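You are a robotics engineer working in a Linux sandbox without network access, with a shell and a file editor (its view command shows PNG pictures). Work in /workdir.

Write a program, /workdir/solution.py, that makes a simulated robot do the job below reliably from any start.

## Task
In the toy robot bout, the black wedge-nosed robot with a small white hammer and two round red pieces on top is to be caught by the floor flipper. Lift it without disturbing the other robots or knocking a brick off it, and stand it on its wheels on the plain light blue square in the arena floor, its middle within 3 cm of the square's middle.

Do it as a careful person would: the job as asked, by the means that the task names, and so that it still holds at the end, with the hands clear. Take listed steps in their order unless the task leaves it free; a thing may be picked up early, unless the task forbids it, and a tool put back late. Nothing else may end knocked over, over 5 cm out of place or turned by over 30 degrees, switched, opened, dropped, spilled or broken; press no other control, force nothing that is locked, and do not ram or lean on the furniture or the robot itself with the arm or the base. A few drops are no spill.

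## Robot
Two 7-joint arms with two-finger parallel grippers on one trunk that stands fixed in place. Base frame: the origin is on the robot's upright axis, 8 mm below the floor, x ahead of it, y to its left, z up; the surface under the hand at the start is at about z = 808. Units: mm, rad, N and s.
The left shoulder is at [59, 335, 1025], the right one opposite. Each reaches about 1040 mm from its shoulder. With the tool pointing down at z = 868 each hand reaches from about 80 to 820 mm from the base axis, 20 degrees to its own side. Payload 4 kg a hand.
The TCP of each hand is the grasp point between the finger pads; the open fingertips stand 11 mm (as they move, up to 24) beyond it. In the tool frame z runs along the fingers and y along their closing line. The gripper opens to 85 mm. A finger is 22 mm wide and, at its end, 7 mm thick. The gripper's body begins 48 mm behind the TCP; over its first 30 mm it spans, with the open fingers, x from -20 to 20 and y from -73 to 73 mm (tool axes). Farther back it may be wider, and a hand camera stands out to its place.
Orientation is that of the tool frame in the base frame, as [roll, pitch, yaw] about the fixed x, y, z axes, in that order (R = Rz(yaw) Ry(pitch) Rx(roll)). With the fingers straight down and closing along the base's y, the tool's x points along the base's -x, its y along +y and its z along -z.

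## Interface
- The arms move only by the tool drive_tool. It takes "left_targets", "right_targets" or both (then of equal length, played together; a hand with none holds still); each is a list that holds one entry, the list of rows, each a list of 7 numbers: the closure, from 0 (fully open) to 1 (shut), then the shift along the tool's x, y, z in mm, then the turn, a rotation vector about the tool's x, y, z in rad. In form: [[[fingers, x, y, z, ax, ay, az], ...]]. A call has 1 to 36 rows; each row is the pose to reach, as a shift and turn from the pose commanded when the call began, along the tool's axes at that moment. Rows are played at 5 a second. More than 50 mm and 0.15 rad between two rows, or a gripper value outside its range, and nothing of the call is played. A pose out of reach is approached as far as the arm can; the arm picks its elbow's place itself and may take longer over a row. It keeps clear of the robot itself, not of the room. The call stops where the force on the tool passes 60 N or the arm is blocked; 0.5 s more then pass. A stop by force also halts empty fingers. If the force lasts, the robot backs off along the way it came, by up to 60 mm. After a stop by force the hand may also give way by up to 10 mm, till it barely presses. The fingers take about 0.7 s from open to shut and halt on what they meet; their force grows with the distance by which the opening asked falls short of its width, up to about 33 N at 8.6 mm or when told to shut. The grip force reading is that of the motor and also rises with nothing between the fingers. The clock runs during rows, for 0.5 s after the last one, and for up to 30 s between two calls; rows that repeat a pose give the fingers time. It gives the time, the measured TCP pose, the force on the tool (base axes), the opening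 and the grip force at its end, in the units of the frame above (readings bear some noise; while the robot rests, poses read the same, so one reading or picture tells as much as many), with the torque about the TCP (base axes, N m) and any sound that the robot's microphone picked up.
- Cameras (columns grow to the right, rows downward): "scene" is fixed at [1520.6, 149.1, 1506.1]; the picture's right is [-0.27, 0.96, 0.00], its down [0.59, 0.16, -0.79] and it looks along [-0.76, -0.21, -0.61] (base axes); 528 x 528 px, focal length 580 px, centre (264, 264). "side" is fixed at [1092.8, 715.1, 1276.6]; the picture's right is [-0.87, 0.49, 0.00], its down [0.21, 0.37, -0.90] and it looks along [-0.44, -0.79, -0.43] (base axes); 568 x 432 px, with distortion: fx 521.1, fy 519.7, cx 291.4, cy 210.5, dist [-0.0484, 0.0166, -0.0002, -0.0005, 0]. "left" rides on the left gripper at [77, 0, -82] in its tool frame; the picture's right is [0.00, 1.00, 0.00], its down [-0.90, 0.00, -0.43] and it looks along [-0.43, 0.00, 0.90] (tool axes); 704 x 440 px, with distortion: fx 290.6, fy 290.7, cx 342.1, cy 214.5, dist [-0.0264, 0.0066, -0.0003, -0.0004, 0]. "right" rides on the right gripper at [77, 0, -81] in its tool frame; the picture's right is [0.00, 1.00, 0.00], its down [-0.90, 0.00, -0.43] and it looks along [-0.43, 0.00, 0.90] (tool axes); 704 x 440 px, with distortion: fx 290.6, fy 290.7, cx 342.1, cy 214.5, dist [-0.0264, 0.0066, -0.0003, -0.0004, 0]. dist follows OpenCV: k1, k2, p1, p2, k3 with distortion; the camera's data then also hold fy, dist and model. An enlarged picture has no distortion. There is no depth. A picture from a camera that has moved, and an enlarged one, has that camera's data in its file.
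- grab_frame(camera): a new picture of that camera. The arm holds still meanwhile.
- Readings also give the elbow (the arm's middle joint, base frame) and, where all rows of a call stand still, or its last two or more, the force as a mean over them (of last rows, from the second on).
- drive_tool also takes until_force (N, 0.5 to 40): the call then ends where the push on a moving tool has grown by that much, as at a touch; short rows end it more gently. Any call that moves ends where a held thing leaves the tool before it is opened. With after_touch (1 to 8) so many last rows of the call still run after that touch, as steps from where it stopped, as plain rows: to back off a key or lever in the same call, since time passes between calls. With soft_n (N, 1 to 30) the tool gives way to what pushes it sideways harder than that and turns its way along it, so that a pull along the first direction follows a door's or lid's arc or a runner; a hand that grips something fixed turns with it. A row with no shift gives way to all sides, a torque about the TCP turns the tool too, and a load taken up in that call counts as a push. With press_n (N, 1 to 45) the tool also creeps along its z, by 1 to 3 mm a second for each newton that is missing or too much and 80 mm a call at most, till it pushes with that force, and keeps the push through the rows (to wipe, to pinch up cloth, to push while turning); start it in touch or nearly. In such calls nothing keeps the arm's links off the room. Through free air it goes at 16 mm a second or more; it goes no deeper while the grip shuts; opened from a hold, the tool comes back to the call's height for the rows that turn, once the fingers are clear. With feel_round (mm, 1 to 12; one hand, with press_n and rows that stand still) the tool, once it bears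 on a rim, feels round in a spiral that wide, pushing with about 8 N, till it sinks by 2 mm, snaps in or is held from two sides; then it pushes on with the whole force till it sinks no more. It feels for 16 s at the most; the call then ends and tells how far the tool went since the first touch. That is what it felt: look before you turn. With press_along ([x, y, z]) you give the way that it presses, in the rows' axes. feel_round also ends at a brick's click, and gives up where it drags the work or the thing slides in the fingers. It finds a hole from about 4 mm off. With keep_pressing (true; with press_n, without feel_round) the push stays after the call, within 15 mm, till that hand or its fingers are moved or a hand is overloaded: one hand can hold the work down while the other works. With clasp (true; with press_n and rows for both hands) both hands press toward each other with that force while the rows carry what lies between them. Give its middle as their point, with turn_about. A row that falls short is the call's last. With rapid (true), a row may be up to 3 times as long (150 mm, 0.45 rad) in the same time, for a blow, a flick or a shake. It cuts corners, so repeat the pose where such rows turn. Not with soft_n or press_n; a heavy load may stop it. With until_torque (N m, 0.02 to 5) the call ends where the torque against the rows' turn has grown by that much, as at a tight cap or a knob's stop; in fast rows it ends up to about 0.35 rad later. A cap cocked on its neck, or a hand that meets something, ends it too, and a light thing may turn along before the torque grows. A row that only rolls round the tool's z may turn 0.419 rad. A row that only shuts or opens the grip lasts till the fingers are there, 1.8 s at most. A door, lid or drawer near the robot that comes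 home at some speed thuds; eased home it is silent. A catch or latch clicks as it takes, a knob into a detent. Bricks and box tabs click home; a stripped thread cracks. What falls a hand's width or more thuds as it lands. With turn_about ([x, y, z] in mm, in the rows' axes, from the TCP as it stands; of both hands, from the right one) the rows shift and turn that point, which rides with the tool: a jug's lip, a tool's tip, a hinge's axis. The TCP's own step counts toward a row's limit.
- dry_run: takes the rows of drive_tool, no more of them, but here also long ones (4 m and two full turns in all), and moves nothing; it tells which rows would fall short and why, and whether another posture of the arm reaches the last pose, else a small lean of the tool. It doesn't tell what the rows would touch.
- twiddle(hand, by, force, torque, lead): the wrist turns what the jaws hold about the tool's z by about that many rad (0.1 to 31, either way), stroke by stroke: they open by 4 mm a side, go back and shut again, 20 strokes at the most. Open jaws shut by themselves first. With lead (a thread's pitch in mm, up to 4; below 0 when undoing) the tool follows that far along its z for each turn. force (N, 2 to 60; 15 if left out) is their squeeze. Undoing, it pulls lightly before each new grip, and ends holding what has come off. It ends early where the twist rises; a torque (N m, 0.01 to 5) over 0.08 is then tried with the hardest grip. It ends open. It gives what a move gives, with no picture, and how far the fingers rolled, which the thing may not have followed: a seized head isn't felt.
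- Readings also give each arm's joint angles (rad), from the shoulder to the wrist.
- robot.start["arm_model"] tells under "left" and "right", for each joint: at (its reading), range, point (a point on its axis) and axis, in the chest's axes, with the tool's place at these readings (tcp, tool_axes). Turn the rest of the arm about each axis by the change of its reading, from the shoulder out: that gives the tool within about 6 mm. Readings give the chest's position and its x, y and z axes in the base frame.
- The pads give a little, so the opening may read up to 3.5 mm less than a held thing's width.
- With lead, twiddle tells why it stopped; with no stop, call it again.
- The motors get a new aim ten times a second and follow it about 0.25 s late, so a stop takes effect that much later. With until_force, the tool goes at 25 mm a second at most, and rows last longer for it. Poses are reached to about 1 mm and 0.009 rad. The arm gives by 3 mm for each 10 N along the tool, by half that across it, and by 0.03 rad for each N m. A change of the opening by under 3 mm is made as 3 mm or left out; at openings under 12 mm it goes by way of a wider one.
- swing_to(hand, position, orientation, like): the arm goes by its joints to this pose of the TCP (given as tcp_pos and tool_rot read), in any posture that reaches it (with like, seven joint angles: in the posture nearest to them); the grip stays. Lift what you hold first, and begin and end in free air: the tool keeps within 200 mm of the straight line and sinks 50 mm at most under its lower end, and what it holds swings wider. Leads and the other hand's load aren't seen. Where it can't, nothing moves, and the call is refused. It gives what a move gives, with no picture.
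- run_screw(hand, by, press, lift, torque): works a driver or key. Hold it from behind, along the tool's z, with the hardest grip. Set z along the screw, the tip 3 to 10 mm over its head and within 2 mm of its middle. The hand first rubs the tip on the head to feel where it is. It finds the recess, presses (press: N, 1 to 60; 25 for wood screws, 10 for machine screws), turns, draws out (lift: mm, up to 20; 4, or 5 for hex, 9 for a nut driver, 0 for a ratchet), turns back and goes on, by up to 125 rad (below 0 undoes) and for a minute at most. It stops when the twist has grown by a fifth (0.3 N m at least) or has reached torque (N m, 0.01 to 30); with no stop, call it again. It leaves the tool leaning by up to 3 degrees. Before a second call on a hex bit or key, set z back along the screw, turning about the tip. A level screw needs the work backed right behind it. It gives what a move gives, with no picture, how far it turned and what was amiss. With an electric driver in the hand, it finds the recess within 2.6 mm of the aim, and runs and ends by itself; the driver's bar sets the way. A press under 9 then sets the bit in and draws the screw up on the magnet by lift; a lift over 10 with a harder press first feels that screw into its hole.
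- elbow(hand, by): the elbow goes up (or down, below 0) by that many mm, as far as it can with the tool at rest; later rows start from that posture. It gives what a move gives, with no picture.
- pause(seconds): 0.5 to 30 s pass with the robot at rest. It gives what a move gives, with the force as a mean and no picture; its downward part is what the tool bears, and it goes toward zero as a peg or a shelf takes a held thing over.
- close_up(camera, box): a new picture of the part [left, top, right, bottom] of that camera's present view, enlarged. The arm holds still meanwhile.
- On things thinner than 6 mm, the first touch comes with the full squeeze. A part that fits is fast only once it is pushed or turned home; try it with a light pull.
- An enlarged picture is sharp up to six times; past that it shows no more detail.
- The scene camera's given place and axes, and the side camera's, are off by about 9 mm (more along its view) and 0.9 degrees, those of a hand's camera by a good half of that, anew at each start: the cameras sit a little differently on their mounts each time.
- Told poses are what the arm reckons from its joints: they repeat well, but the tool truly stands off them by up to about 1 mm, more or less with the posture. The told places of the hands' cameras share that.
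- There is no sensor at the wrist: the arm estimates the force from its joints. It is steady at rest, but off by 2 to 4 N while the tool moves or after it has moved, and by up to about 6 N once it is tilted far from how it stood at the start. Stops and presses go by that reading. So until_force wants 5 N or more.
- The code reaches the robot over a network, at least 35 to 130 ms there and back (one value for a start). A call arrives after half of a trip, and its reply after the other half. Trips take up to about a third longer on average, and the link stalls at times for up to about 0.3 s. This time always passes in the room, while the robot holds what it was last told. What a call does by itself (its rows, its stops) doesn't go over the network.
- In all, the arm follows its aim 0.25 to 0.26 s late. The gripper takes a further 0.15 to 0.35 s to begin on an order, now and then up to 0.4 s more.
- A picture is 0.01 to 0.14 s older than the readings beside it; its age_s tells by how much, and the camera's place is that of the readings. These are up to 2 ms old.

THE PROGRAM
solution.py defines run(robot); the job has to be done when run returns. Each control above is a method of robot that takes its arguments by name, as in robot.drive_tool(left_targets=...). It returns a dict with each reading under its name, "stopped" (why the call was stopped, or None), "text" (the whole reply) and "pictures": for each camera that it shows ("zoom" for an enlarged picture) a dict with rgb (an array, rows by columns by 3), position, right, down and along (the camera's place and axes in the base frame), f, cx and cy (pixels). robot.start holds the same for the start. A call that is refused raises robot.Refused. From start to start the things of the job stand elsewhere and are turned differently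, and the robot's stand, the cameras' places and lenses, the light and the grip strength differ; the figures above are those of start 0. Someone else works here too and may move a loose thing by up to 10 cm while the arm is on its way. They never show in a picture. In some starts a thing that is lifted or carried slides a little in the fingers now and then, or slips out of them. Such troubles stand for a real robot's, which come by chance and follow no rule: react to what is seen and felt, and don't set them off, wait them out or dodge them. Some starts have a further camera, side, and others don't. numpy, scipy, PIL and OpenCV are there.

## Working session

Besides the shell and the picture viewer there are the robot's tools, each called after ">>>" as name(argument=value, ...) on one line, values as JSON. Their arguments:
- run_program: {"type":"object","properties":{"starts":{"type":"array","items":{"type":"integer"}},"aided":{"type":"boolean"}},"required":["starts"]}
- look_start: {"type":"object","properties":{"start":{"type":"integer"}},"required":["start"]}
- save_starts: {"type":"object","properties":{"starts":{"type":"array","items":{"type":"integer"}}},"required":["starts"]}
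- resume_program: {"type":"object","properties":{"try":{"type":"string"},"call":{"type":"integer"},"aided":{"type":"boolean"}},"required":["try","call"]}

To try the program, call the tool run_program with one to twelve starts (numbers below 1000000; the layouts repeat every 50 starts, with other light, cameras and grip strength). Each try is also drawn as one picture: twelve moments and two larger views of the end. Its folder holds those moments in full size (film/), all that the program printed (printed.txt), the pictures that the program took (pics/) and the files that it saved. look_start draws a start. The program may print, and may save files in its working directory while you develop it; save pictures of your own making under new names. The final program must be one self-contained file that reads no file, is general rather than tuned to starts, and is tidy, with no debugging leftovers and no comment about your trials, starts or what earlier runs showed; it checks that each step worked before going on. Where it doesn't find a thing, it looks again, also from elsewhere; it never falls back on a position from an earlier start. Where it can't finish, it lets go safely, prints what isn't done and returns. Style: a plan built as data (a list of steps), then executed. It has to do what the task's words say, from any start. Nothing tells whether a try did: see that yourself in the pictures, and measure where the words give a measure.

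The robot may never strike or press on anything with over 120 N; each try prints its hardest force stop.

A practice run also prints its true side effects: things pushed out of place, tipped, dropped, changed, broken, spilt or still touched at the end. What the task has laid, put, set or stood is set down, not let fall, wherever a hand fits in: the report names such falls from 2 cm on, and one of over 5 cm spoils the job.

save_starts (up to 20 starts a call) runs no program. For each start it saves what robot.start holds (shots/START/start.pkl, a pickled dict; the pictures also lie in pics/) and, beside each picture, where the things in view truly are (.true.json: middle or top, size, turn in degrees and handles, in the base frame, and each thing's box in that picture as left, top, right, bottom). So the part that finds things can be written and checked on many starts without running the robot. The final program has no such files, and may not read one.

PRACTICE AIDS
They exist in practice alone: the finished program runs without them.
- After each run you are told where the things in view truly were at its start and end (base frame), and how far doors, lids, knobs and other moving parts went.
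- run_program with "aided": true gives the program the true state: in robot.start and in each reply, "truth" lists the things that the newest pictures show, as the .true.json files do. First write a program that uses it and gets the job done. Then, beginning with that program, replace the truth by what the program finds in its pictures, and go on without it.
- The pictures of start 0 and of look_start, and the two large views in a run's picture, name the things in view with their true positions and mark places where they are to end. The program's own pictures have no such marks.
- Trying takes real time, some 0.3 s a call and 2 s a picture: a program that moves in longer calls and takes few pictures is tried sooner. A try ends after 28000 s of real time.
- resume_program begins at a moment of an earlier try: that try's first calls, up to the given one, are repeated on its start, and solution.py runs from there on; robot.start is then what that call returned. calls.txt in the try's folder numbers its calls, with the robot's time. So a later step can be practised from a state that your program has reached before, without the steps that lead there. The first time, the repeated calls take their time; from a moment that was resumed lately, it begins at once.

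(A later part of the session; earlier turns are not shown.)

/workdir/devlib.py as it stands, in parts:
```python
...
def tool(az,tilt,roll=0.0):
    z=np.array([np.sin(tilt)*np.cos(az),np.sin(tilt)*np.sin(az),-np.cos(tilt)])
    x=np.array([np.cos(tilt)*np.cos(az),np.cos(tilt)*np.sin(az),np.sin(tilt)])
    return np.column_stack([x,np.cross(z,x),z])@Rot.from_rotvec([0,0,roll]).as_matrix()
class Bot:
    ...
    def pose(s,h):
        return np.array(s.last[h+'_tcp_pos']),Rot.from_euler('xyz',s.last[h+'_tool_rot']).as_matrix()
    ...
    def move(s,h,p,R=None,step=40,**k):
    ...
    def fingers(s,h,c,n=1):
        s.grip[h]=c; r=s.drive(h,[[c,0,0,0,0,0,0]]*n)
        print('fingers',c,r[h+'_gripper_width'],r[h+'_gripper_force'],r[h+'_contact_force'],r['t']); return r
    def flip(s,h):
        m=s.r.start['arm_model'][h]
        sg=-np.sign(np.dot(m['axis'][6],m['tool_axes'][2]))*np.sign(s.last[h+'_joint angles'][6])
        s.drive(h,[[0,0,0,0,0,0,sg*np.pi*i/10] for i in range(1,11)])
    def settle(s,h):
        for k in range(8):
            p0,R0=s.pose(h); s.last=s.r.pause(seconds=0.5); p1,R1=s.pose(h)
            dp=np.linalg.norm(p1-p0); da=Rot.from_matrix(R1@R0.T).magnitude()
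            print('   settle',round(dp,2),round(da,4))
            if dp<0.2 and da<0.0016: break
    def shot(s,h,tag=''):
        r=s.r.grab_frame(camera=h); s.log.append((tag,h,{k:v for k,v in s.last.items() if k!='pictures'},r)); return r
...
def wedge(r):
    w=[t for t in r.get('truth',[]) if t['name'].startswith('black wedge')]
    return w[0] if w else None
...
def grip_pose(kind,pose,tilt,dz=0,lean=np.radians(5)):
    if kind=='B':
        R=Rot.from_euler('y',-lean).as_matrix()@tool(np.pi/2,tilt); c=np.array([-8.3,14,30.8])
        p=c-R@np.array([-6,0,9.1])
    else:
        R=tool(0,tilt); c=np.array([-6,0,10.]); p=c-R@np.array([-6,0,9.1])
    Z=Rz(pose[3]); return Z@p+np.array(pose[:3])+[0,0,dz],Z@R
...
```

View /workdir/pics/z.png

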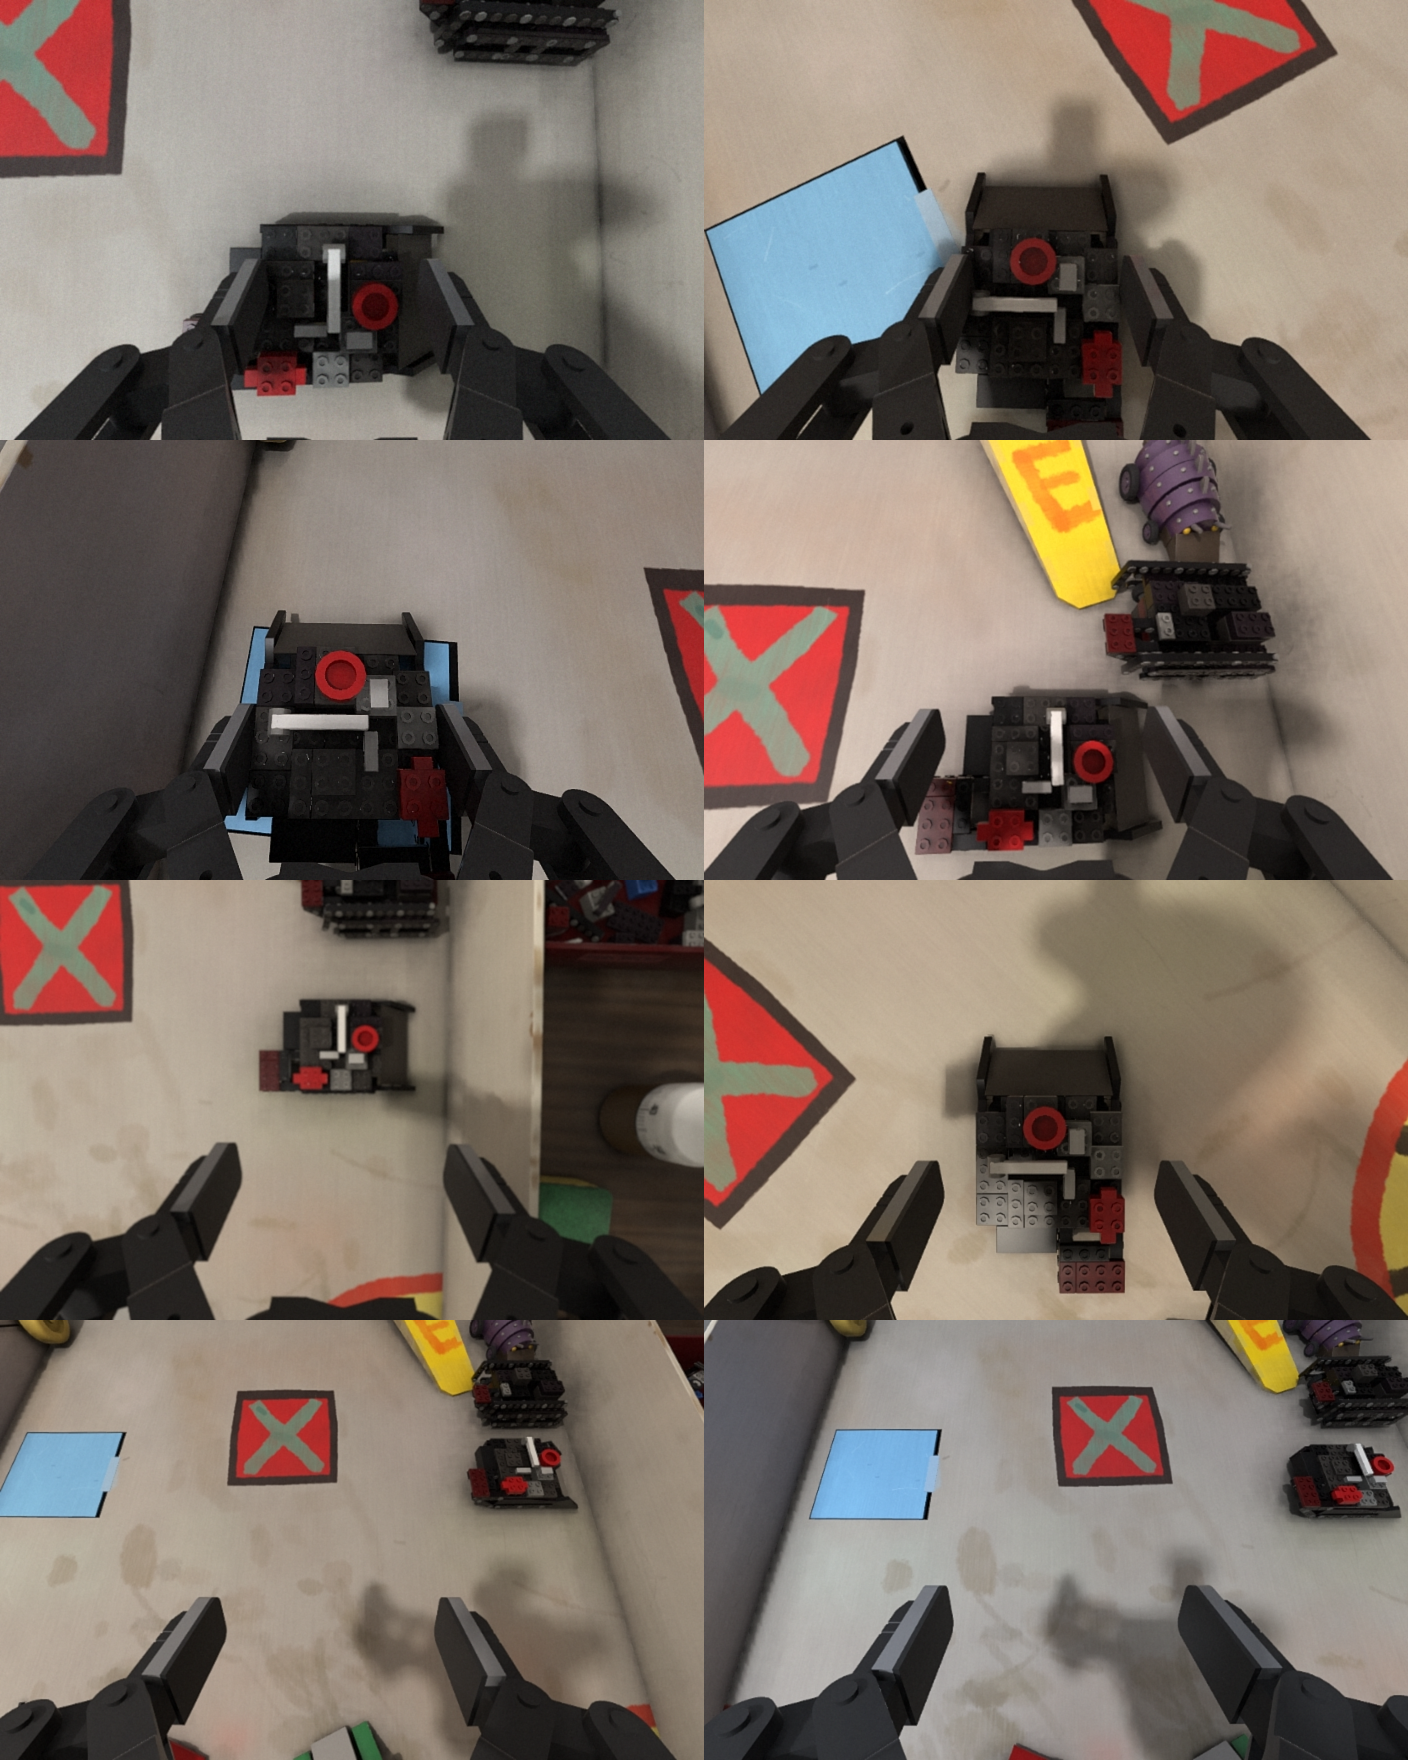

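```bash
cd /workdir; grep -m1 dict_keys runs/005_start16/printed.txt | cut -c400-; for s in 0 1 2 3 6 7 8 9; do echo $s $(grep "fingers 0.25" runs/008_start$s/log.txt | cut -d' ' -f3,4 | tr '\n' '|') $(grep tilt runs/008_start$s/log.txt | cut -c5-7); done
cat devlib.py > solution.py; cat >> solution.py <<'E'
import builtins
LOG=open('log.txt','w')
def print(*a): builtins.print(*a,file=LOG,flush=True)
def rel(b,h,tag):
    r=b.last; w=wedge(r); p,R=b.pose(h)
    T={t['name'][-12:]:np.round(np.array(t['centre'])-p,0)[2] for t in r['truth'] if 'wedge' in t['name'] or 'red armour' in t['name'] or 'hammer' in t['name']}
    print('REL',tag,r['t'],np.round(np.array(w['centre'])-p,1),w['yaw'],w['tilt'],r[h+'_gripper_width'],r[h+'_gripper_force'],r[h+'_contact_force'],'z',p[2],'LOST' if r['stopped'] and 'left the' in r['stopped'] else '')
    return w
def run(robot):
    b=Bot(robot); w=wedge(robot.start); h='right'; D=np.radians
    z0=[t for t in robot.start['truth'] if t['name'].startswith('blue floor')][0]['top'][2]
    p,R=b.pose(h); b.move(h,[p[0],p[1],1100]); b.flip(h)
    b.move(h,np.array(w['centre'])+[-60,30,150],tool(0,D(33)))
    home=np.array(w['centre'])
    for k,(lean,tilt) in enumerate([(5,33),(2,33),(0,33),(5,45),(2,45),(8,45),(3,40),(3,40)]):
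        w=wedge(b.shot(h)); print('REL ---- lean',lean,'tilt',tilt)
        src=(*w['centre'][:2],z0,D(w['yaw'])); G=lambda q,dz:grip_pose('B',q,D(tilt),dz-(5-lean)*-0.68,D(lean))
        b.move(h,*G(src,35),step=20); b.settle(h); b.shot(h)
        b.move(h,*G(src,-14),step=2,until_force=6); rel(b,h,'touch at %.1f'%(b.pose(h)[0][2]-G(src,0)[0][2]))
        p,R=b.pose(h); b.move(h,p+[0,0,3],R); rel(b,h,'back')
        b.fingers(h,0.25); rel(b,h,'shut')
        p,R=b.pose(h); b.move(h,p+[0,0,15],R,step=3); rel(b,h,'lift')
        sg=1 if w['centre'][1]<home[1]+60 else -1
        for j in range(1,4):
            if b.last['stopped']: break
            b.move(h,p+[0,sg*30*j,15],R,step=6); rel(b,h,'go')
        if not b.last['stopped']: b.move(h,b.pose(h)[0]-[0,0,16],R,step=3,until_force=6)
        b.fingers(h,0); b.move(h,b.pose(h)[0]+[0,0,40],R,step=10)
E
```

```text
position', 'chest axes', 'truth', 'pictures']) dict_keys([])
0 78.8 32.5|78.8 33.1|78.8 32.6|78.8 32.2|76.0 32.9| 29 29 29 32 39
1 78.7 40.0|75.9 39.5| 33 29
2 78.8 33.6|76.0 33.8| 31 42
3 78.7 20.9|76.2 20.7| 45 26
6 78.8 25.0|76.0 24.8| 29 38
7 78.7 44.7|76.2 44.9| 20 24
8 78.7 20.8|76.0 20.7|76.0 20.8|76.0 20.7| 44 33 33 33
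9 78.8 36.5|78.8 36.5|78.8 37.2|76.0 36.4| 32 34 38 43
```

>>> run_program(starts=[0], aided=true)

```text
start 0: the program ran to its end; ended at 183 s after 114 calls; force stops 0; side effects: none; picture: runs/009_start0/film.png
truly, at the start (base frame, mm): black wedge toy robot middle [861.0, -245.0, 830.0], turned -94.0 degrees; blue floor flipper square top [975.0, 243.0, 808.0], turned -95.0 degrees; yellow armour brick middle [620.0, 106.0, 850.0], turned -25.0 degrees; grey flywheel middle [660.0, 88.0, 853.0], turned to 0.0 degrees (shut 0.0, open 360.0); trophy cup middle [505.0, -782.0, 861.0], turned -105.0 degrees; red spinner toy robot rear wheels middle [624.0, 105.0, 820.0], turned to 0.0 degrees (shut 0.0, open 360.0); red spinner toy robot middle [652.0, 92.0, 830.0], turned -25.0 degrees; thin black rod middle [669.0, 220.0, 810.0], turned -95.0 degrees; red spinner toy robot front wheels middle [664.0, 86.0, 820.0], turned to 0.0 degrees (shut 0.0, open 360.0); blue armour brick middle [539.0, -459.0, 850.0], turned 5.0 degrees; white flipper toy robot rear wheels middle [543.0, -459.0, 820.0], turned to -0.0 degrees (shut 0.0, open 360.0); white flipper toy robot middle [580.0, -456.0, 828.0], turned 5.0 degrees; blue armour brick middle [599.0, -90.0, 850.0], turned 20.0 degrees; grey scoop of the white robot middle [597.0, -454.0, 833.0], turned to -0.0 degrees (shut 0.0, open 70.0); red score dial middle [511.0, -910.0, 825.0], turned to 0.0 degrees (shut 0.0, open 200.0); grey scoop of the green robot middle [653.0, -71.0, 833.0], turned to -0.0 degrees (shut 0.0, open 70.0)
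truly, at the end (base frame, mm): black wedge toy robot middle [901.0, -182.0, 830.0], turned -84.0 degrees; blue floor flipper square top [975.0, 243.0, 808.0], turned -95.0 degrees; white hammer arm middle [917.0, -180.0, 850.0], turned to -0.0 degrees (shut 0.0, open 110.0); red armour brick middle [873.0, -160.0, 845.0], turned -84.0 degrees; black wedge toy robot rear wheels middle [900.0, -161.0, 820.0], turned to -480.4 degrees (shut 0.0, open 360.0); black wedge toy robot front wheels middle [904.0, -199.0, 820.0], turned to -240.2 degrees (shut 0.0, open 360.0); right hooked arm middle [994.0, -296.0, 844.0], turned to 0.0 degrees (shut 0.0, open 90.0); black lifter toy robot rear wheels middle [1026.0, -290.0, 820.0], turned to 0.0 degrees (shut 0.0, open 360.0); black lifter toy robot middle [1025.0, -303.0, 835.0], turned -93.0 degrees; black armour brick middle [1011.0, -333.0, 852.0], turned -93.0 degrees; left hooked arm middle [1056.0, -299.0, 844.0], turned to -0.0 degrees (shut 0.0, open 90.0); yellow armour brick middle [620.0, 106.0, 850.0], turned -25.0 degrees; grey flywheel middle [660.0, 88.0, 853.0], turned to 0.0 degrees (shut 0.0, open 360.0); red spinner toy robot rear wheels middle [624.0, 105.0, 820.0], turned to 0.0 degrees (shut 0.0, open 360.0); red spinner toy robot middle [652.0, 92.0, 830.0], turned -25.0 degrees; purple beetle toy robot front wheels middle [1114.0, -336.0, 817.0], turned to -0.0 degrees (shut 0.0, open 360.0)
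truly, parts that move: grey flywheel turns from 0 (shut) to 360 (open) degrees: 0 at the start, 0 to 0 on the way, 0 at the end; red spinner toy robot rear wheels turns from 0 (shut) to 360 (open) degrees: 0 at the start, 0 to 0 on the way, 0 at the end; red spinner toy robot front wheels turns from 0 (shut) to 360 (open) degrees: 0 at the start, 0 to 0 on the way, 0 at the end; white flipper toy robot rear wheels turns from 0 (shut) to 360 (open) degrees: -0 at the start, -0 to -0 on the way, -0 at the end; grey scoop of the white robot turns from 0 (shut) to 70 (open) degrees: -0 at the start, -0 to -0 on the way, -0 at the end; red score dial turns from 0 (shut) to 200 (open) degrees: 0 at the start, 0 to 0 on the way, 0 at the end; grey scoop of the green robot turns from 0 (shut) to 70 (open) degrees: -0 at the start, -0 to -0 on the way, -0 at the end; green flipper toy robot rear wheels turns from 0 (shut) to 360 (open) degrees: -0 at the start, -0 to -0 on the way, -0 at the end
```

```bash
cd /workdir; grep REL runs/009_start0/log.txt | cut -c5- | tr -s ' '
```

```text
---- lean 5 tilt 33
touch at -11.8 18.9 [-15.2 -3.4 -6.9] -94.0 0 85.7 0.8 [-0.3, -0.6, 3.2] z 837.9 
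back 19.8 [-15.2 -3.3 -6.9] -94.0 1 85.7 0.5 [0.7, -0.7, 1.3] z 837.9 
shut 21.0 [-14.9 -6. -11.7] -95.0 3 80.4 33.1 [-1.5, 1.0, 4.3] z 844.7 
lift 22.8 [-14.3 -5.9 -12.9] -95.0 4 80.0 32.9 [0.4, 0.0, -3.6] z 852.9 
go 24.9 [ -7.8 -5.1 -31.1] -94.0 1 64.4 0.8 [-0.5, -0.4, 2.0] z 862.1 LOST
---- lean 2 tilt 33
touch at -11.4 36.9 [-14.3 -2.4 -9.3] -94.0 0 85.1 0.3 [-1.0, -1.6, 5.2] z 840.3 
back 37.9 [-14.3 -3.2 -9.3] -94.0 1 85.7 0.2 [0.8, -1.3, 2.0] z 840.3 
shut 39.0 [-13.1 -5.2 -13.6] -94.0 3 80.8 31.2 [1.5, -0.8, 5.9] z 846.6 
lift 40.8 [-13.4 -6.2 -15. ] -94.0 4 79.6 27.3 [0.6, -0.6, -4.0] z 855.0 
go 42.8 [-13.2 -5.6 -15.4] -94.0 4 79.6 27.7 [-0.7, -0.3, -1.3] z 861.4 
go 44.8 [-13.2 -5.9 -15.4] -94.0 4 79.6 27.7 [1.1, -0.9, -1.6] z 861.4 
go 46.5 [-12.7 -5.8 -15.3] -94.0 4 79.6 27.4 [0.2, -0.8, -1.5] z 861.3 
---- lean 0 tilt 33
touch at -11.5 61.0 [-13.8 -2.6 -10.6] -94.0 1 85.7 0.5 [0.0, -1.4, 4.8] z 841.6 
back 61.9 [-13.8 -2.1 -10.6] -94.0 1 85.7 0.0 [1.1, -1.7, 2.6] z 841.6 
shut 63.1 [-12.6 -5.1 -16.6] -94.0 4 79.2 32.7 [-1.0, 0.7, 6.0] z 850.6 
lift 64.9 [-12.6 -5.8 -17.3] -94.0 5 79.2 33.3 [-0.4, 0.3, -2.9] z 856.3 
go 66.8 [-13.2 -5.1 -16.9] -95.0 4 79.2 33.5 [1.2, 2.2, -1.4] z 865.9 
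go 68.7 [ -4.7 15.6 -36.9] -93.0 0 64.4 0.1 [-1.7, -0.4, 1.5] z 866.9 LOST
---- lean 5 tilt 45
touch at -4.4 80.5 [-12.6 -8.8 -14. ] -93.0 1 85.1 0.3 [-1.4, -0.7, 1.0] z 845.0 
back 81.5 [-11.9 -8.5 -18. ] -92.0 0 85.1 0.1 [0.4, -0.1, 1.3] z 848.0 
shut 82.8 [-11.9 -7.2 -17.4] -92.0 0 78.8 32.9 [0.2, 0.0, 1.1] z 848.4 
lift 84.8 [-12.1 -7.1 -17.9] -92.0 0 78.8 32.8 [-0.9, 0.0, -3.2] z 862.9 
go 86.6 [-11.1 -7.6 -19.1] -92.0 2 78.5 32.6 [-0.2, 1.6, -2.1] z 864.1 
go 88.5 [-11.8 -7.7 -19. ] -92.0 2 78.5 32.9 [-0.2, 1.1, -2.4] z 863.0 
go 90.2 [ -6.6 -0.3 -33.8] -93.0 0 64.4 0.1 [-0.1, -0.2, 0.4] z 863.8 LOST
---- lean 2 tilt 45
touch at -10.0 102.2 [-13.4 -3.1 -11.5] -93.0 0 85.1 0.2 [-0.3, -2.7, 2.5] z 841.5 
back 103.2 [-13.4 -3.1 -14.8] -93.0 0 85.1 0.1 [0.6, -0.7, 0.6] z 844.8 
shut 104.4 [-13. -6.5 -17.1] -94.0 2 78.8 32.9 [-1.5, 0.3, 4.3] z 849.1 
lift 106.2 [-12.6 -5.6 -18.1] -94.0 2 78.8 33.1 [-2.0, -0.3, -1.6] z 860.1 
go 108.2 [-13.1 -6.3 -17.5] -94.0 2 78.8 32.3 [-0.3, -0.6, -1.6] z 863.5 
go 110.3 [-12.6 -6.2 -17.6] -94.0 2 78.8 32.8 [0.0, -1.5, -2.6] z 863.6 
go 112.1 [-12.9 -7.4 -20.5] -93.0 3 78.1 33.1 [-0.1, -2.9, -1.0] z 864.5 
---- lean 8 tilt 45
touch at -2.4 125.8 [-13.2 -9.6 -12.9] -93.0 4 85.1 0.2 [1.0, -1.0, 1.5] z 844.9 
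back 126.7 [-12.5 -7.6 -17.7] -92.0 0 85.1 0.2 [-0.3, -1.2, 1.1] z 847.7 
shut 127.9 [-12.3 -8.7 -16.8] -92.0 0 79.6 33.3 [-0.9, -1.1, 1.3] z 847.8 
lift 129.6 [-12.4 -8.6 -17.8] -92.0 0 79.6 32.9 [-0.9, 0.9, -1.8] z 862.8 
go 131.4 [-11.7 -8.4 -17.7] -92.0 0 79.6 32.3 [0.7, 0.2, -3.0] z 862.7 
go 133.4 [ -4. -5.1 -33.3] -84.0 0 64.4 0.0 [0.5, -0.1, 0.0] z 863.3 LOST
---- lean 3 tilt 40
touch at -10.4 145.8 [-12.4 -6. -10.6] -84.0 0 85.1 0.2 [2.5, -0.5, 3.0] z 840.6 
back 146.8 [-12.4 -5.9 -13.6] -83.0 0 85.1 0.0 [0.4, -0.1, 0.0] z 843.6 
shut 147.9 [-11.3 -8.1 -17.1] -84.0 2 79.2 33.5 [1.5, -0.4, 3.5] z 848.1 
lift 149.9 [-12. -8.5 -16.2] -84.0 2 79.2 33.0 [-0.4, 0.6, -2.1] z 858.2 
go 151.9 [-11.8 -8.6 -16.3] -84.0 2 79.2 33.1 [-1.7, -2.4, -1.9] z 863.3 
go 153.7 [-11.3 -9.1 -16.8] -84.0 2 79.2 33.2 [0.8, -1.8, 0.2] z 863.8 
go 155.6 [-12. -8.1 -17.1] -85.0 2 79.2 32.8 [-0.8, -1.9, -0.6] z 862.1 
---- lean 3 tilt 40
touch at -10.7 168.6 [-13.4 -5.3 -10.3] -84.0 0 85.7 0.5 [-0.7, 0.8, 4.2] z 840.3 
back 169.6 [-12.9 -5.7 -10.3] -84.0 0 85.7 0.2 [0.3, 1.6, 2.3] z 840.3 
shut 170.7 [-12. -7.9 -13.9] -84.0 2 81.1 32.0 [-1.3, -1.7, 6.6] z 844.9 
lift 172.5 [-11.4 -8.1 -16.2] -84.0 3 79.2 31.8 [0.7, -0.1, -1.3] z 854.2 
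go 174.5 [-11.1 -8.7 -16.2] -84.0 2 79.2 32.0 [0.5, -0.9, -1.8] z 860.2 
go 176.2 [-11.6 -8.6 -15.7] -84.0 2 79.2 32.3 [1.2, 0.3, 0.1] z 860.7 
go 178.0 [-10.8 -8.6 -15.9] -84.0 3 79.2 32.0 [-0.3, -1.7, -1.0] z 858.9 
```

```bash
cd /workdir && ls && cat devlib.py && cat runs/008_start0/solution.py
```

```text
ba.py
c4.py
devlib.py
fing.py
pics
runs
shots
show_truth.py
solution.py
start0
toygeo.py
tri1.py
x16.npy
x4left.npy
x4right.npy
import numpy as np, pickle
from scipy.spatial.transform import Rotation as Rot
def tool(az,tilt,roll=0.0):
    z=np.array([np.sin(tilt)*np.cos(az),np.sin(tilt)*np.sin(az),-np.cos(tilt)])
    x=np.array([np.cos(tilt)*np.cos(az),np.cos(tilt)*np.sin(az),np.sin(tilt)])
    return np.column_stack([x,np.cross(z,x),z])@Rot.from_rotvec([0,0,roll]).as_matrix()
class Bot:
    def __init__(s,robot):
        s.r=robot; s.last=robot.start; s.grip={'left':0.,'right':0.}; s.log=[]
    def pose(s,h):
        return np.array(s.last[h+'_tcp_pos']),Rot.from_euler('xyz',s.last[h+'_tool_rot']).as_matrix()
    def drive(s,h,rows,**k):
        s.last=s.r.drive_tool(**{h+'_targets':[[list(map(float,r)) for r in rows]]},**k)
        if s.last['stopped']: print('STOP',s.last['stopped'])
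        return s.last
    def move(s,h,p,R=None,step=40,**k):
        p0,R0=s.pose(h)
        if R is None: R=R0
        d=R0.T@(np.array(p)-p0); w=Rot.from_matrix(R0.T@R).as_rotvec()
        n=int(min(35,max(1,np.ceil(np.linalg.norm(d)/step),np.ceil(np.linalg.norm(w)/0.13))))
        rows=[[s.grip[h],*(d*i/n),*(w*i/n)] for i in range(1,n+1)]
        r=s.drive(h,rows+rows[-1:],**k)
        p1,R1=s.pose(h)
        print('move',h,np.round(p),'err',np.round(p1-p,1),np.round(Rot.from_matrix(R1@R.T).as_rotvec(),3),'F',r[h+'_contact_force'],'q',r[h+'_joint angles'],'elb',r[h+'_elbow'],'t',r['t'])
        return r
    def fingers(s,h,c,n=1):
        s.grip[h]=c; r=s.drive(h,[[c,0,0,0,0,0,0]]*n)
        print('fingers',c,r[h+'_gripper_width'],r[h+'_gripper_force'],r[h+'_contact_force'],r['t']); return r
    def flip(s,h):
        m=s.r.start['arm_model'][h]
        sg=-np.sign(np.dot(m['axis'][6],m['tool_axes'][2]))*np.sign(s.last[h+'_joint angles'][6])
        s.drive(h,[[0,0,0,0,0,0,sg*np.pi*i/10] for i in range(1,11)])
    def settle(s,h):
        for k in range(8):
            p0,R0=s.pose(h); s.last=s.r.pause(seconds=0.5); p1,R1=s.pose(h)
            dp=np.linalg.norm(p1-p0); da=Rot.from_matrix(R1@R0.T).magnitude()
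            print('   settle',round(dp,2),round(da,4))
            if dp<0.2 and da<0.0016: break
    def shot(s,h,tag=''):
        r=s.r.grab_frame(camera=h); s.log.append((tag,h,{k:v for k,v in s.last.items() if k!='pictures'},r)); return r
    def zoom(s,cam,box,tag=''):
        r=s.r.close_up(camera=cam,box=[int(b) for b in box]); s.log.append((tag,cam,{k:v for k,v in s.last.items() if k!='pictures'},r)); return r
    def save(s): pickle.dump(s.log,open('log.pkl','wb'))
def proj(p,P):
    d=np.array(P)-p['position']; z=d@p['along']
    return p['cx']+p['f']*(d@p['right'])/z, p['cy']+p['f']*(d@p['down'])/z, z
def wedge(r):
    w=[t for t in r.get('truth',[]) if t['name'].startswith('black wedge')]
    return w[0] if w else None
SH={'left':np.array([59,335,1025.]),'right':np.array([59,-335,1025.])}
def Rz(a): return Rot.from_euler('z',a).as_matrix()
def grip_pose(kind,pose,tilt,dz=0,lean=np.radians(5)):
    if kind=='B':
        R=Rot.from_euler('y',-lean).as_matrix()@tool(np.pi/2,tilt); c=np.array([-8.3,14,30.8])
        p=c-R@np.array([-6,0,9.1])
    else:
        R=tool(0,tilt); c=np.array([-6,0,10.]); p=c-R@np.array([-6,0,9.1])
    Z=Rz(pose[3]); return Z@p+np.array(pose[:3])+[0,0,dz],Z@R
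def stretch(h,p,R): return np.linalg.norm(p-309.5*R[:,2]-SH[h])
def best_tilt(h,kind,poses):
    for t in np.radians(np.arange(15,58,1)):
        if all(stretch(h,*grip_pose(kind,q,t,dz))<726 for q in poses for dz in (0,40)): return t
    raise Exception('no tilt')
def tell(b,h,tag):
    r=b.shot(h,tag)
    print(tag,[(t['name'][-12:],t['centre'],t.get('yaw'),t.get('tilt'),t.get('now')) for t in r['truth'] if 'wedge' in t['name'] or 'red armour' in t['name'] or 'hammer' in t['name']])
    w=wedge(r)
    for cam in ('scene','side'):
        u,v,z=proj(b.r.start['pictures'][cam],w['centre']); hh=60
        try: b.zoom(cam,[u-hh,v-hh,u+hh,v+hh],tag)
        except b.r.Refused as e: print(e)
    return w
import numpy as np, pickle
from scipy.spatial.transform import Rotation as Rot
def tool(az,tilt,roll=0.0):
    z=np.array([np.sin(tilt)*np.cos(az),np.sin(tilt)*np.sin(az),-np.cos(tilt)])
    x=np.array([np.cos(tilt)*np.cos(az),np.cos(tilt)*np.sin(az),np.sin(tilt)])
    return np.column_stack([x,np.cross(z,x),z])@Rot.from_rotvec([0,0,roll]).as_matrix()
class Bot:
    def __init__(s,robot):
        s.r=robot; s.last=robot.start; s.grip={'left':0.,'right':0.}; s.log=[]
    def pose(s,h):
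        return np.array(s.last[h+'_tcp_pos']),Rot.from_euler('xyz',s.last[h+'_tool_rot']).as_matrix()
    def drive(s,h,rows,**k):
        s.last=s.r.drive_tool(**{h+'_targets':[[list(map(float,r)) for r in rows]]},**k)
        if s.last['stopped']: print('STOP',s.last['stopped'])
        return s.last
    def move(s,h,p,R=None,step=40,**k):
        p0,R0=s.pose(h)
        if R is None: R=R0
        d=R0.T@(np.array(p)-p0); w=Rot.from_matrix(R0.T@R).as_rotvec()
        n=int(min(35,max(1,np.ceil(np.linalg.norm(d)/step),np.ceil(np.linalg.norm(w)/0.13))))
        rows=[[s.grip[h],*(d*i/n),*(w*i/n)] for i in range(1,n+1)]
        r=s.drive(h,rows+rows[-1:],**k)
        p1,R1=s.pose(h)
        print('move',h,np.round(p),'err',np.round(p1-p,1),np.round(Rot.from_matrix(R1@R.T).as_rotvec(),3),'F',r[h+'_contact_force'],'q',r[h+'_joint angles'],'elb',r[h+'_elbow'],'t',r['t'])
        return r
    def fingers(s,h,c,n=1):
        s.grip[h]=c; r=s.drive(h,[[c,0,0,0,0,0,0]]*n)
        print('fingers',c,r[h+'_gripper_width'],r[h+'_gripper_force'],r[h+'_contact_force'],r['t']); return r
    def flip(s,h):
        m=s.r.start['arm_model'][h]
        sg=-np.sign(np.dot(m['axis'][6],m['tool_axes'][2]))*np.sign(s.last[h+'_joint angles'][6])
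        s.drive(h,[[0,0,0,0,0,0,sg*np.pi*i/10] for i in range(1,11)])
    def settle(s,h):
        for k in range(8):
            p0,R0=s.pose(h); s.last=s.r.pause(seconds=0.5); p1,R1=s.pose(h)
            dp=np.linalg.norm(p1-p0); da=Rot.from_matrix(R1@R0.T).magnitude()
            print('   settle',round(dp,2),round(da,4))
            if dp<0.2 and da<0.0016: break
    def shot(s,h,tag=''):
        r=s.r.grab_frame(camera=h); s.log.append((tag,h,{k:v for k,v in s.last.items() if k!='pictures'},r)); return r
    def zoom(s,cam,box,tag=''):
        r=s.r.close_up(camera=cam,box=[int(b) for b in box]); s.log.append((tag,cam,{k:v for k,v in s.last.items() if k!='pictures'},r)); return r
    def save(s): pickle.dump(s.log,open('log.pkl','wb'))
def proj(p,P):
    d=np.array(P)-p['position']; z=d@p['along']
    return p['cx']+p['f']*(d@p['right'])/z, p['cy']+p['f']*(d@p['down'])/z, z
def wedge(r):
    w=[t for t in r.get('truth',[]) if t['name'].startswith('black wedge')]
    return w[0] if w else None
SH={'left':np.array([59,335,1025.]),'right':np.array([59,-335,1025.])}
def Rz(a): return Rot.from_euler('z',a).as_matrix()
def grip_pose(kind,pose,tilt,dz=0,lean=np.radians(5)):
    if kind=='B':
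        R=Rot.from_euler('y',-lean).as_matrix()@tool(np.pi/2,tilt); c=np.array([-8.3,14,30.8])
        p=c-R@np.array([-6,0,9.1])
    else:
        R=tool(0,tilt); c=np.array([-6,0,10.]); p=c-R@np.array([-6,0,9.1])
    Z=Rz(pose[3]); return Z@p+np.array(pose[:3])+[0,0,dz],Z@R
def stretch(h,p,R): return np.linalg.norm(p-309.5*R[:,2]-SH[h])
def best_tilt(h,kind,poses):
    for t in np.radians(np.arange(15,58,1)):
        if all(stretch(h,*grip_pose(kind,q,t,dz))<726 for q in poses for dz in (0,40)): return t
    raise Exception('no tilt')
def tell(b,h,tag):
    r=b.shot(h,tag)
    print(tag,[(t['name'][-12:],t['centre'],t.get('yaw'),t.get('tilt'),t.get('now')) for t in r['truth'] if 'wedge' in t['name'] or 'red armour' in t['name'] or 'hammer' in t['name']])
    w=wedge(r)
    for cam in ('scene','side'):
        u,v,z=proj(b.r.start['pictures'][cam],w['centre']); hh=60
        try: b.zoom(cam,[u-hh,v-hh,u+hh,v+hh],tag)
        except b.r.Refused as e: print(e)
    return w
import builtins
LOG=open('log.txt','w')
def print(*a): builtins.print(*a,file=LOG,flush=True)
def see(b,h,tag,w=None):
    r=b.shot(h,tag); w=wedge(r) or w
    print('SEE',tag,b.last['t'],[(t['name'][-12:],t['centre'],t.get('yaw'),t.get('tilt')) for t in r['truth'] if t['name'] in('black wedge toy robot','red armour brick')],b.last[h+'_gripper_width'])
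    return w
def reach_tilt(h,p,az,lo=25):
    for t in np.radians(np.arange(lo,60)):
        if stretch(h,p,tool(az,t))<720: break
    return tool(az,t)
def run(robot):
    b=Bot(robot)
    try: go(b,robot)
    finally:
        b.log.insert(0,('start','scene',{},robot.start)); b.save()
def look(b,h,w,z0,az):
    for k in range(3):
        c=np.array(w['centre']); p=np.array([*c[:2],z0+150])-Rz(az)@[70,0,0]
        b.move(h,p,reach_tilt(h,p,az)); b.settle(h); w=see(b,h,'look',w)
        if np.linalg.norm(c-w['centre'])<10: break
    u,v,z=proj(b.log[-1][3]['pictures'][h],c); hh=80*290/z
    b.zoom(h,[max(0,u-hh*1.6),max(0,v-hh),min(704,u+hh*1.6),min(440,v+hh)],'toy')
    return w
def go(b,robot):
    w=wedge(robot.start)
    g=[t for t in robot.start['truth'] if t['name'].startswith('blue floor')][0]; G=np.array(g['top']); z0=G[2]
    D=np.radians; A=Rz(D(g['yaw']+90))
    for h in ('right','left'):
        p,R=b.pose(h); b.move(h,[p[0],p[1],1100]); b.flip(h)
        b.move(h,[520,400 if h=='left' else -330,1100],tool(0,0.4))
    for h,ps in (('left',[(-60,-60,200),(-170,-200,180)]),('right',[(-180,-330,180)])):
        for q in ps:
            p=G+A@q; b.move(h,p,reach_tilt(h,p,D(g['yaw']+90),45 if q[2]<190 else 25)); b.settle(h); w=see(b,h,'survey',w)
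        b.zoom(h,[160,200,520,425],'fingers')
        if h=='left': b.move(h,[520,400,1100],tool(0,0.4))
    for h,kind in (('right','B'),('left','A')):
      for attempt in range(4):
        w=look(b,h,w,z0,D(w['yaw']+(90 if kind=='B' else 0)))
        src=(*w['centre'][:2],z0,D(w['yaw']))
        dst=(*(G+A@[-120,max(-420,-G[1]),0])[:2],z0,D(-45)) if h=='right' else (G[0],G[1],z0,0)
        t=best_tilt(h,kind,[src,dst]); print('tilt',np.degrees(t))
        up=32 if kind=='B' else 48
        b.move(h,*grip_pose(kind,src,t,up),step=25); b.settle(h); w2=see(b,h,'hover',w)
        if np.linalg.norm(np.subtract(w2['centre'],w['centre']))>2: w=w2; continue
        b.move(h,*grip_pose(kind,src,t),step=5,until_force=6); w=see(b,h,'down',w)
        b.fingers(h,0.25)
        H=15 if kind=='B' else 30
        b.move(h,*grip_pose(kind,src,t,H),step=5); w=see(b,h,'lift',w)
        if h=='right' and not b.last['stopped']: b.move(h,*grip_pose(kind,(src[0]-10,src[1]+40,z0,src[3]),t,H),step=15)
        if not b.last['stopped']: b.move(h,*grip_pose(kind,dst,t,H),step=12)
        w=see(b,h,'there',w)
        lost=b.last[h+'_gripper_width']<70 or b.last['stopped']
        if not lost: b.move(h,*grip_pose(kind,dst,t,-5),step=3,until_force=6); w=see(b,h,'touch',w)
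        b.fingers(h,0)
        p,R=b.pose(h); b.move(h,p+[0,0,50],R,step=10); w=see(b,h,'end',w)
        w=look(b,h,w,z0,D(w['yaw']+(90 if kind=='B' else 0)))
        if not lost: break
      b.move(h,[520,400 if h=='left' else -330,1100],tool(0,0.4))
```

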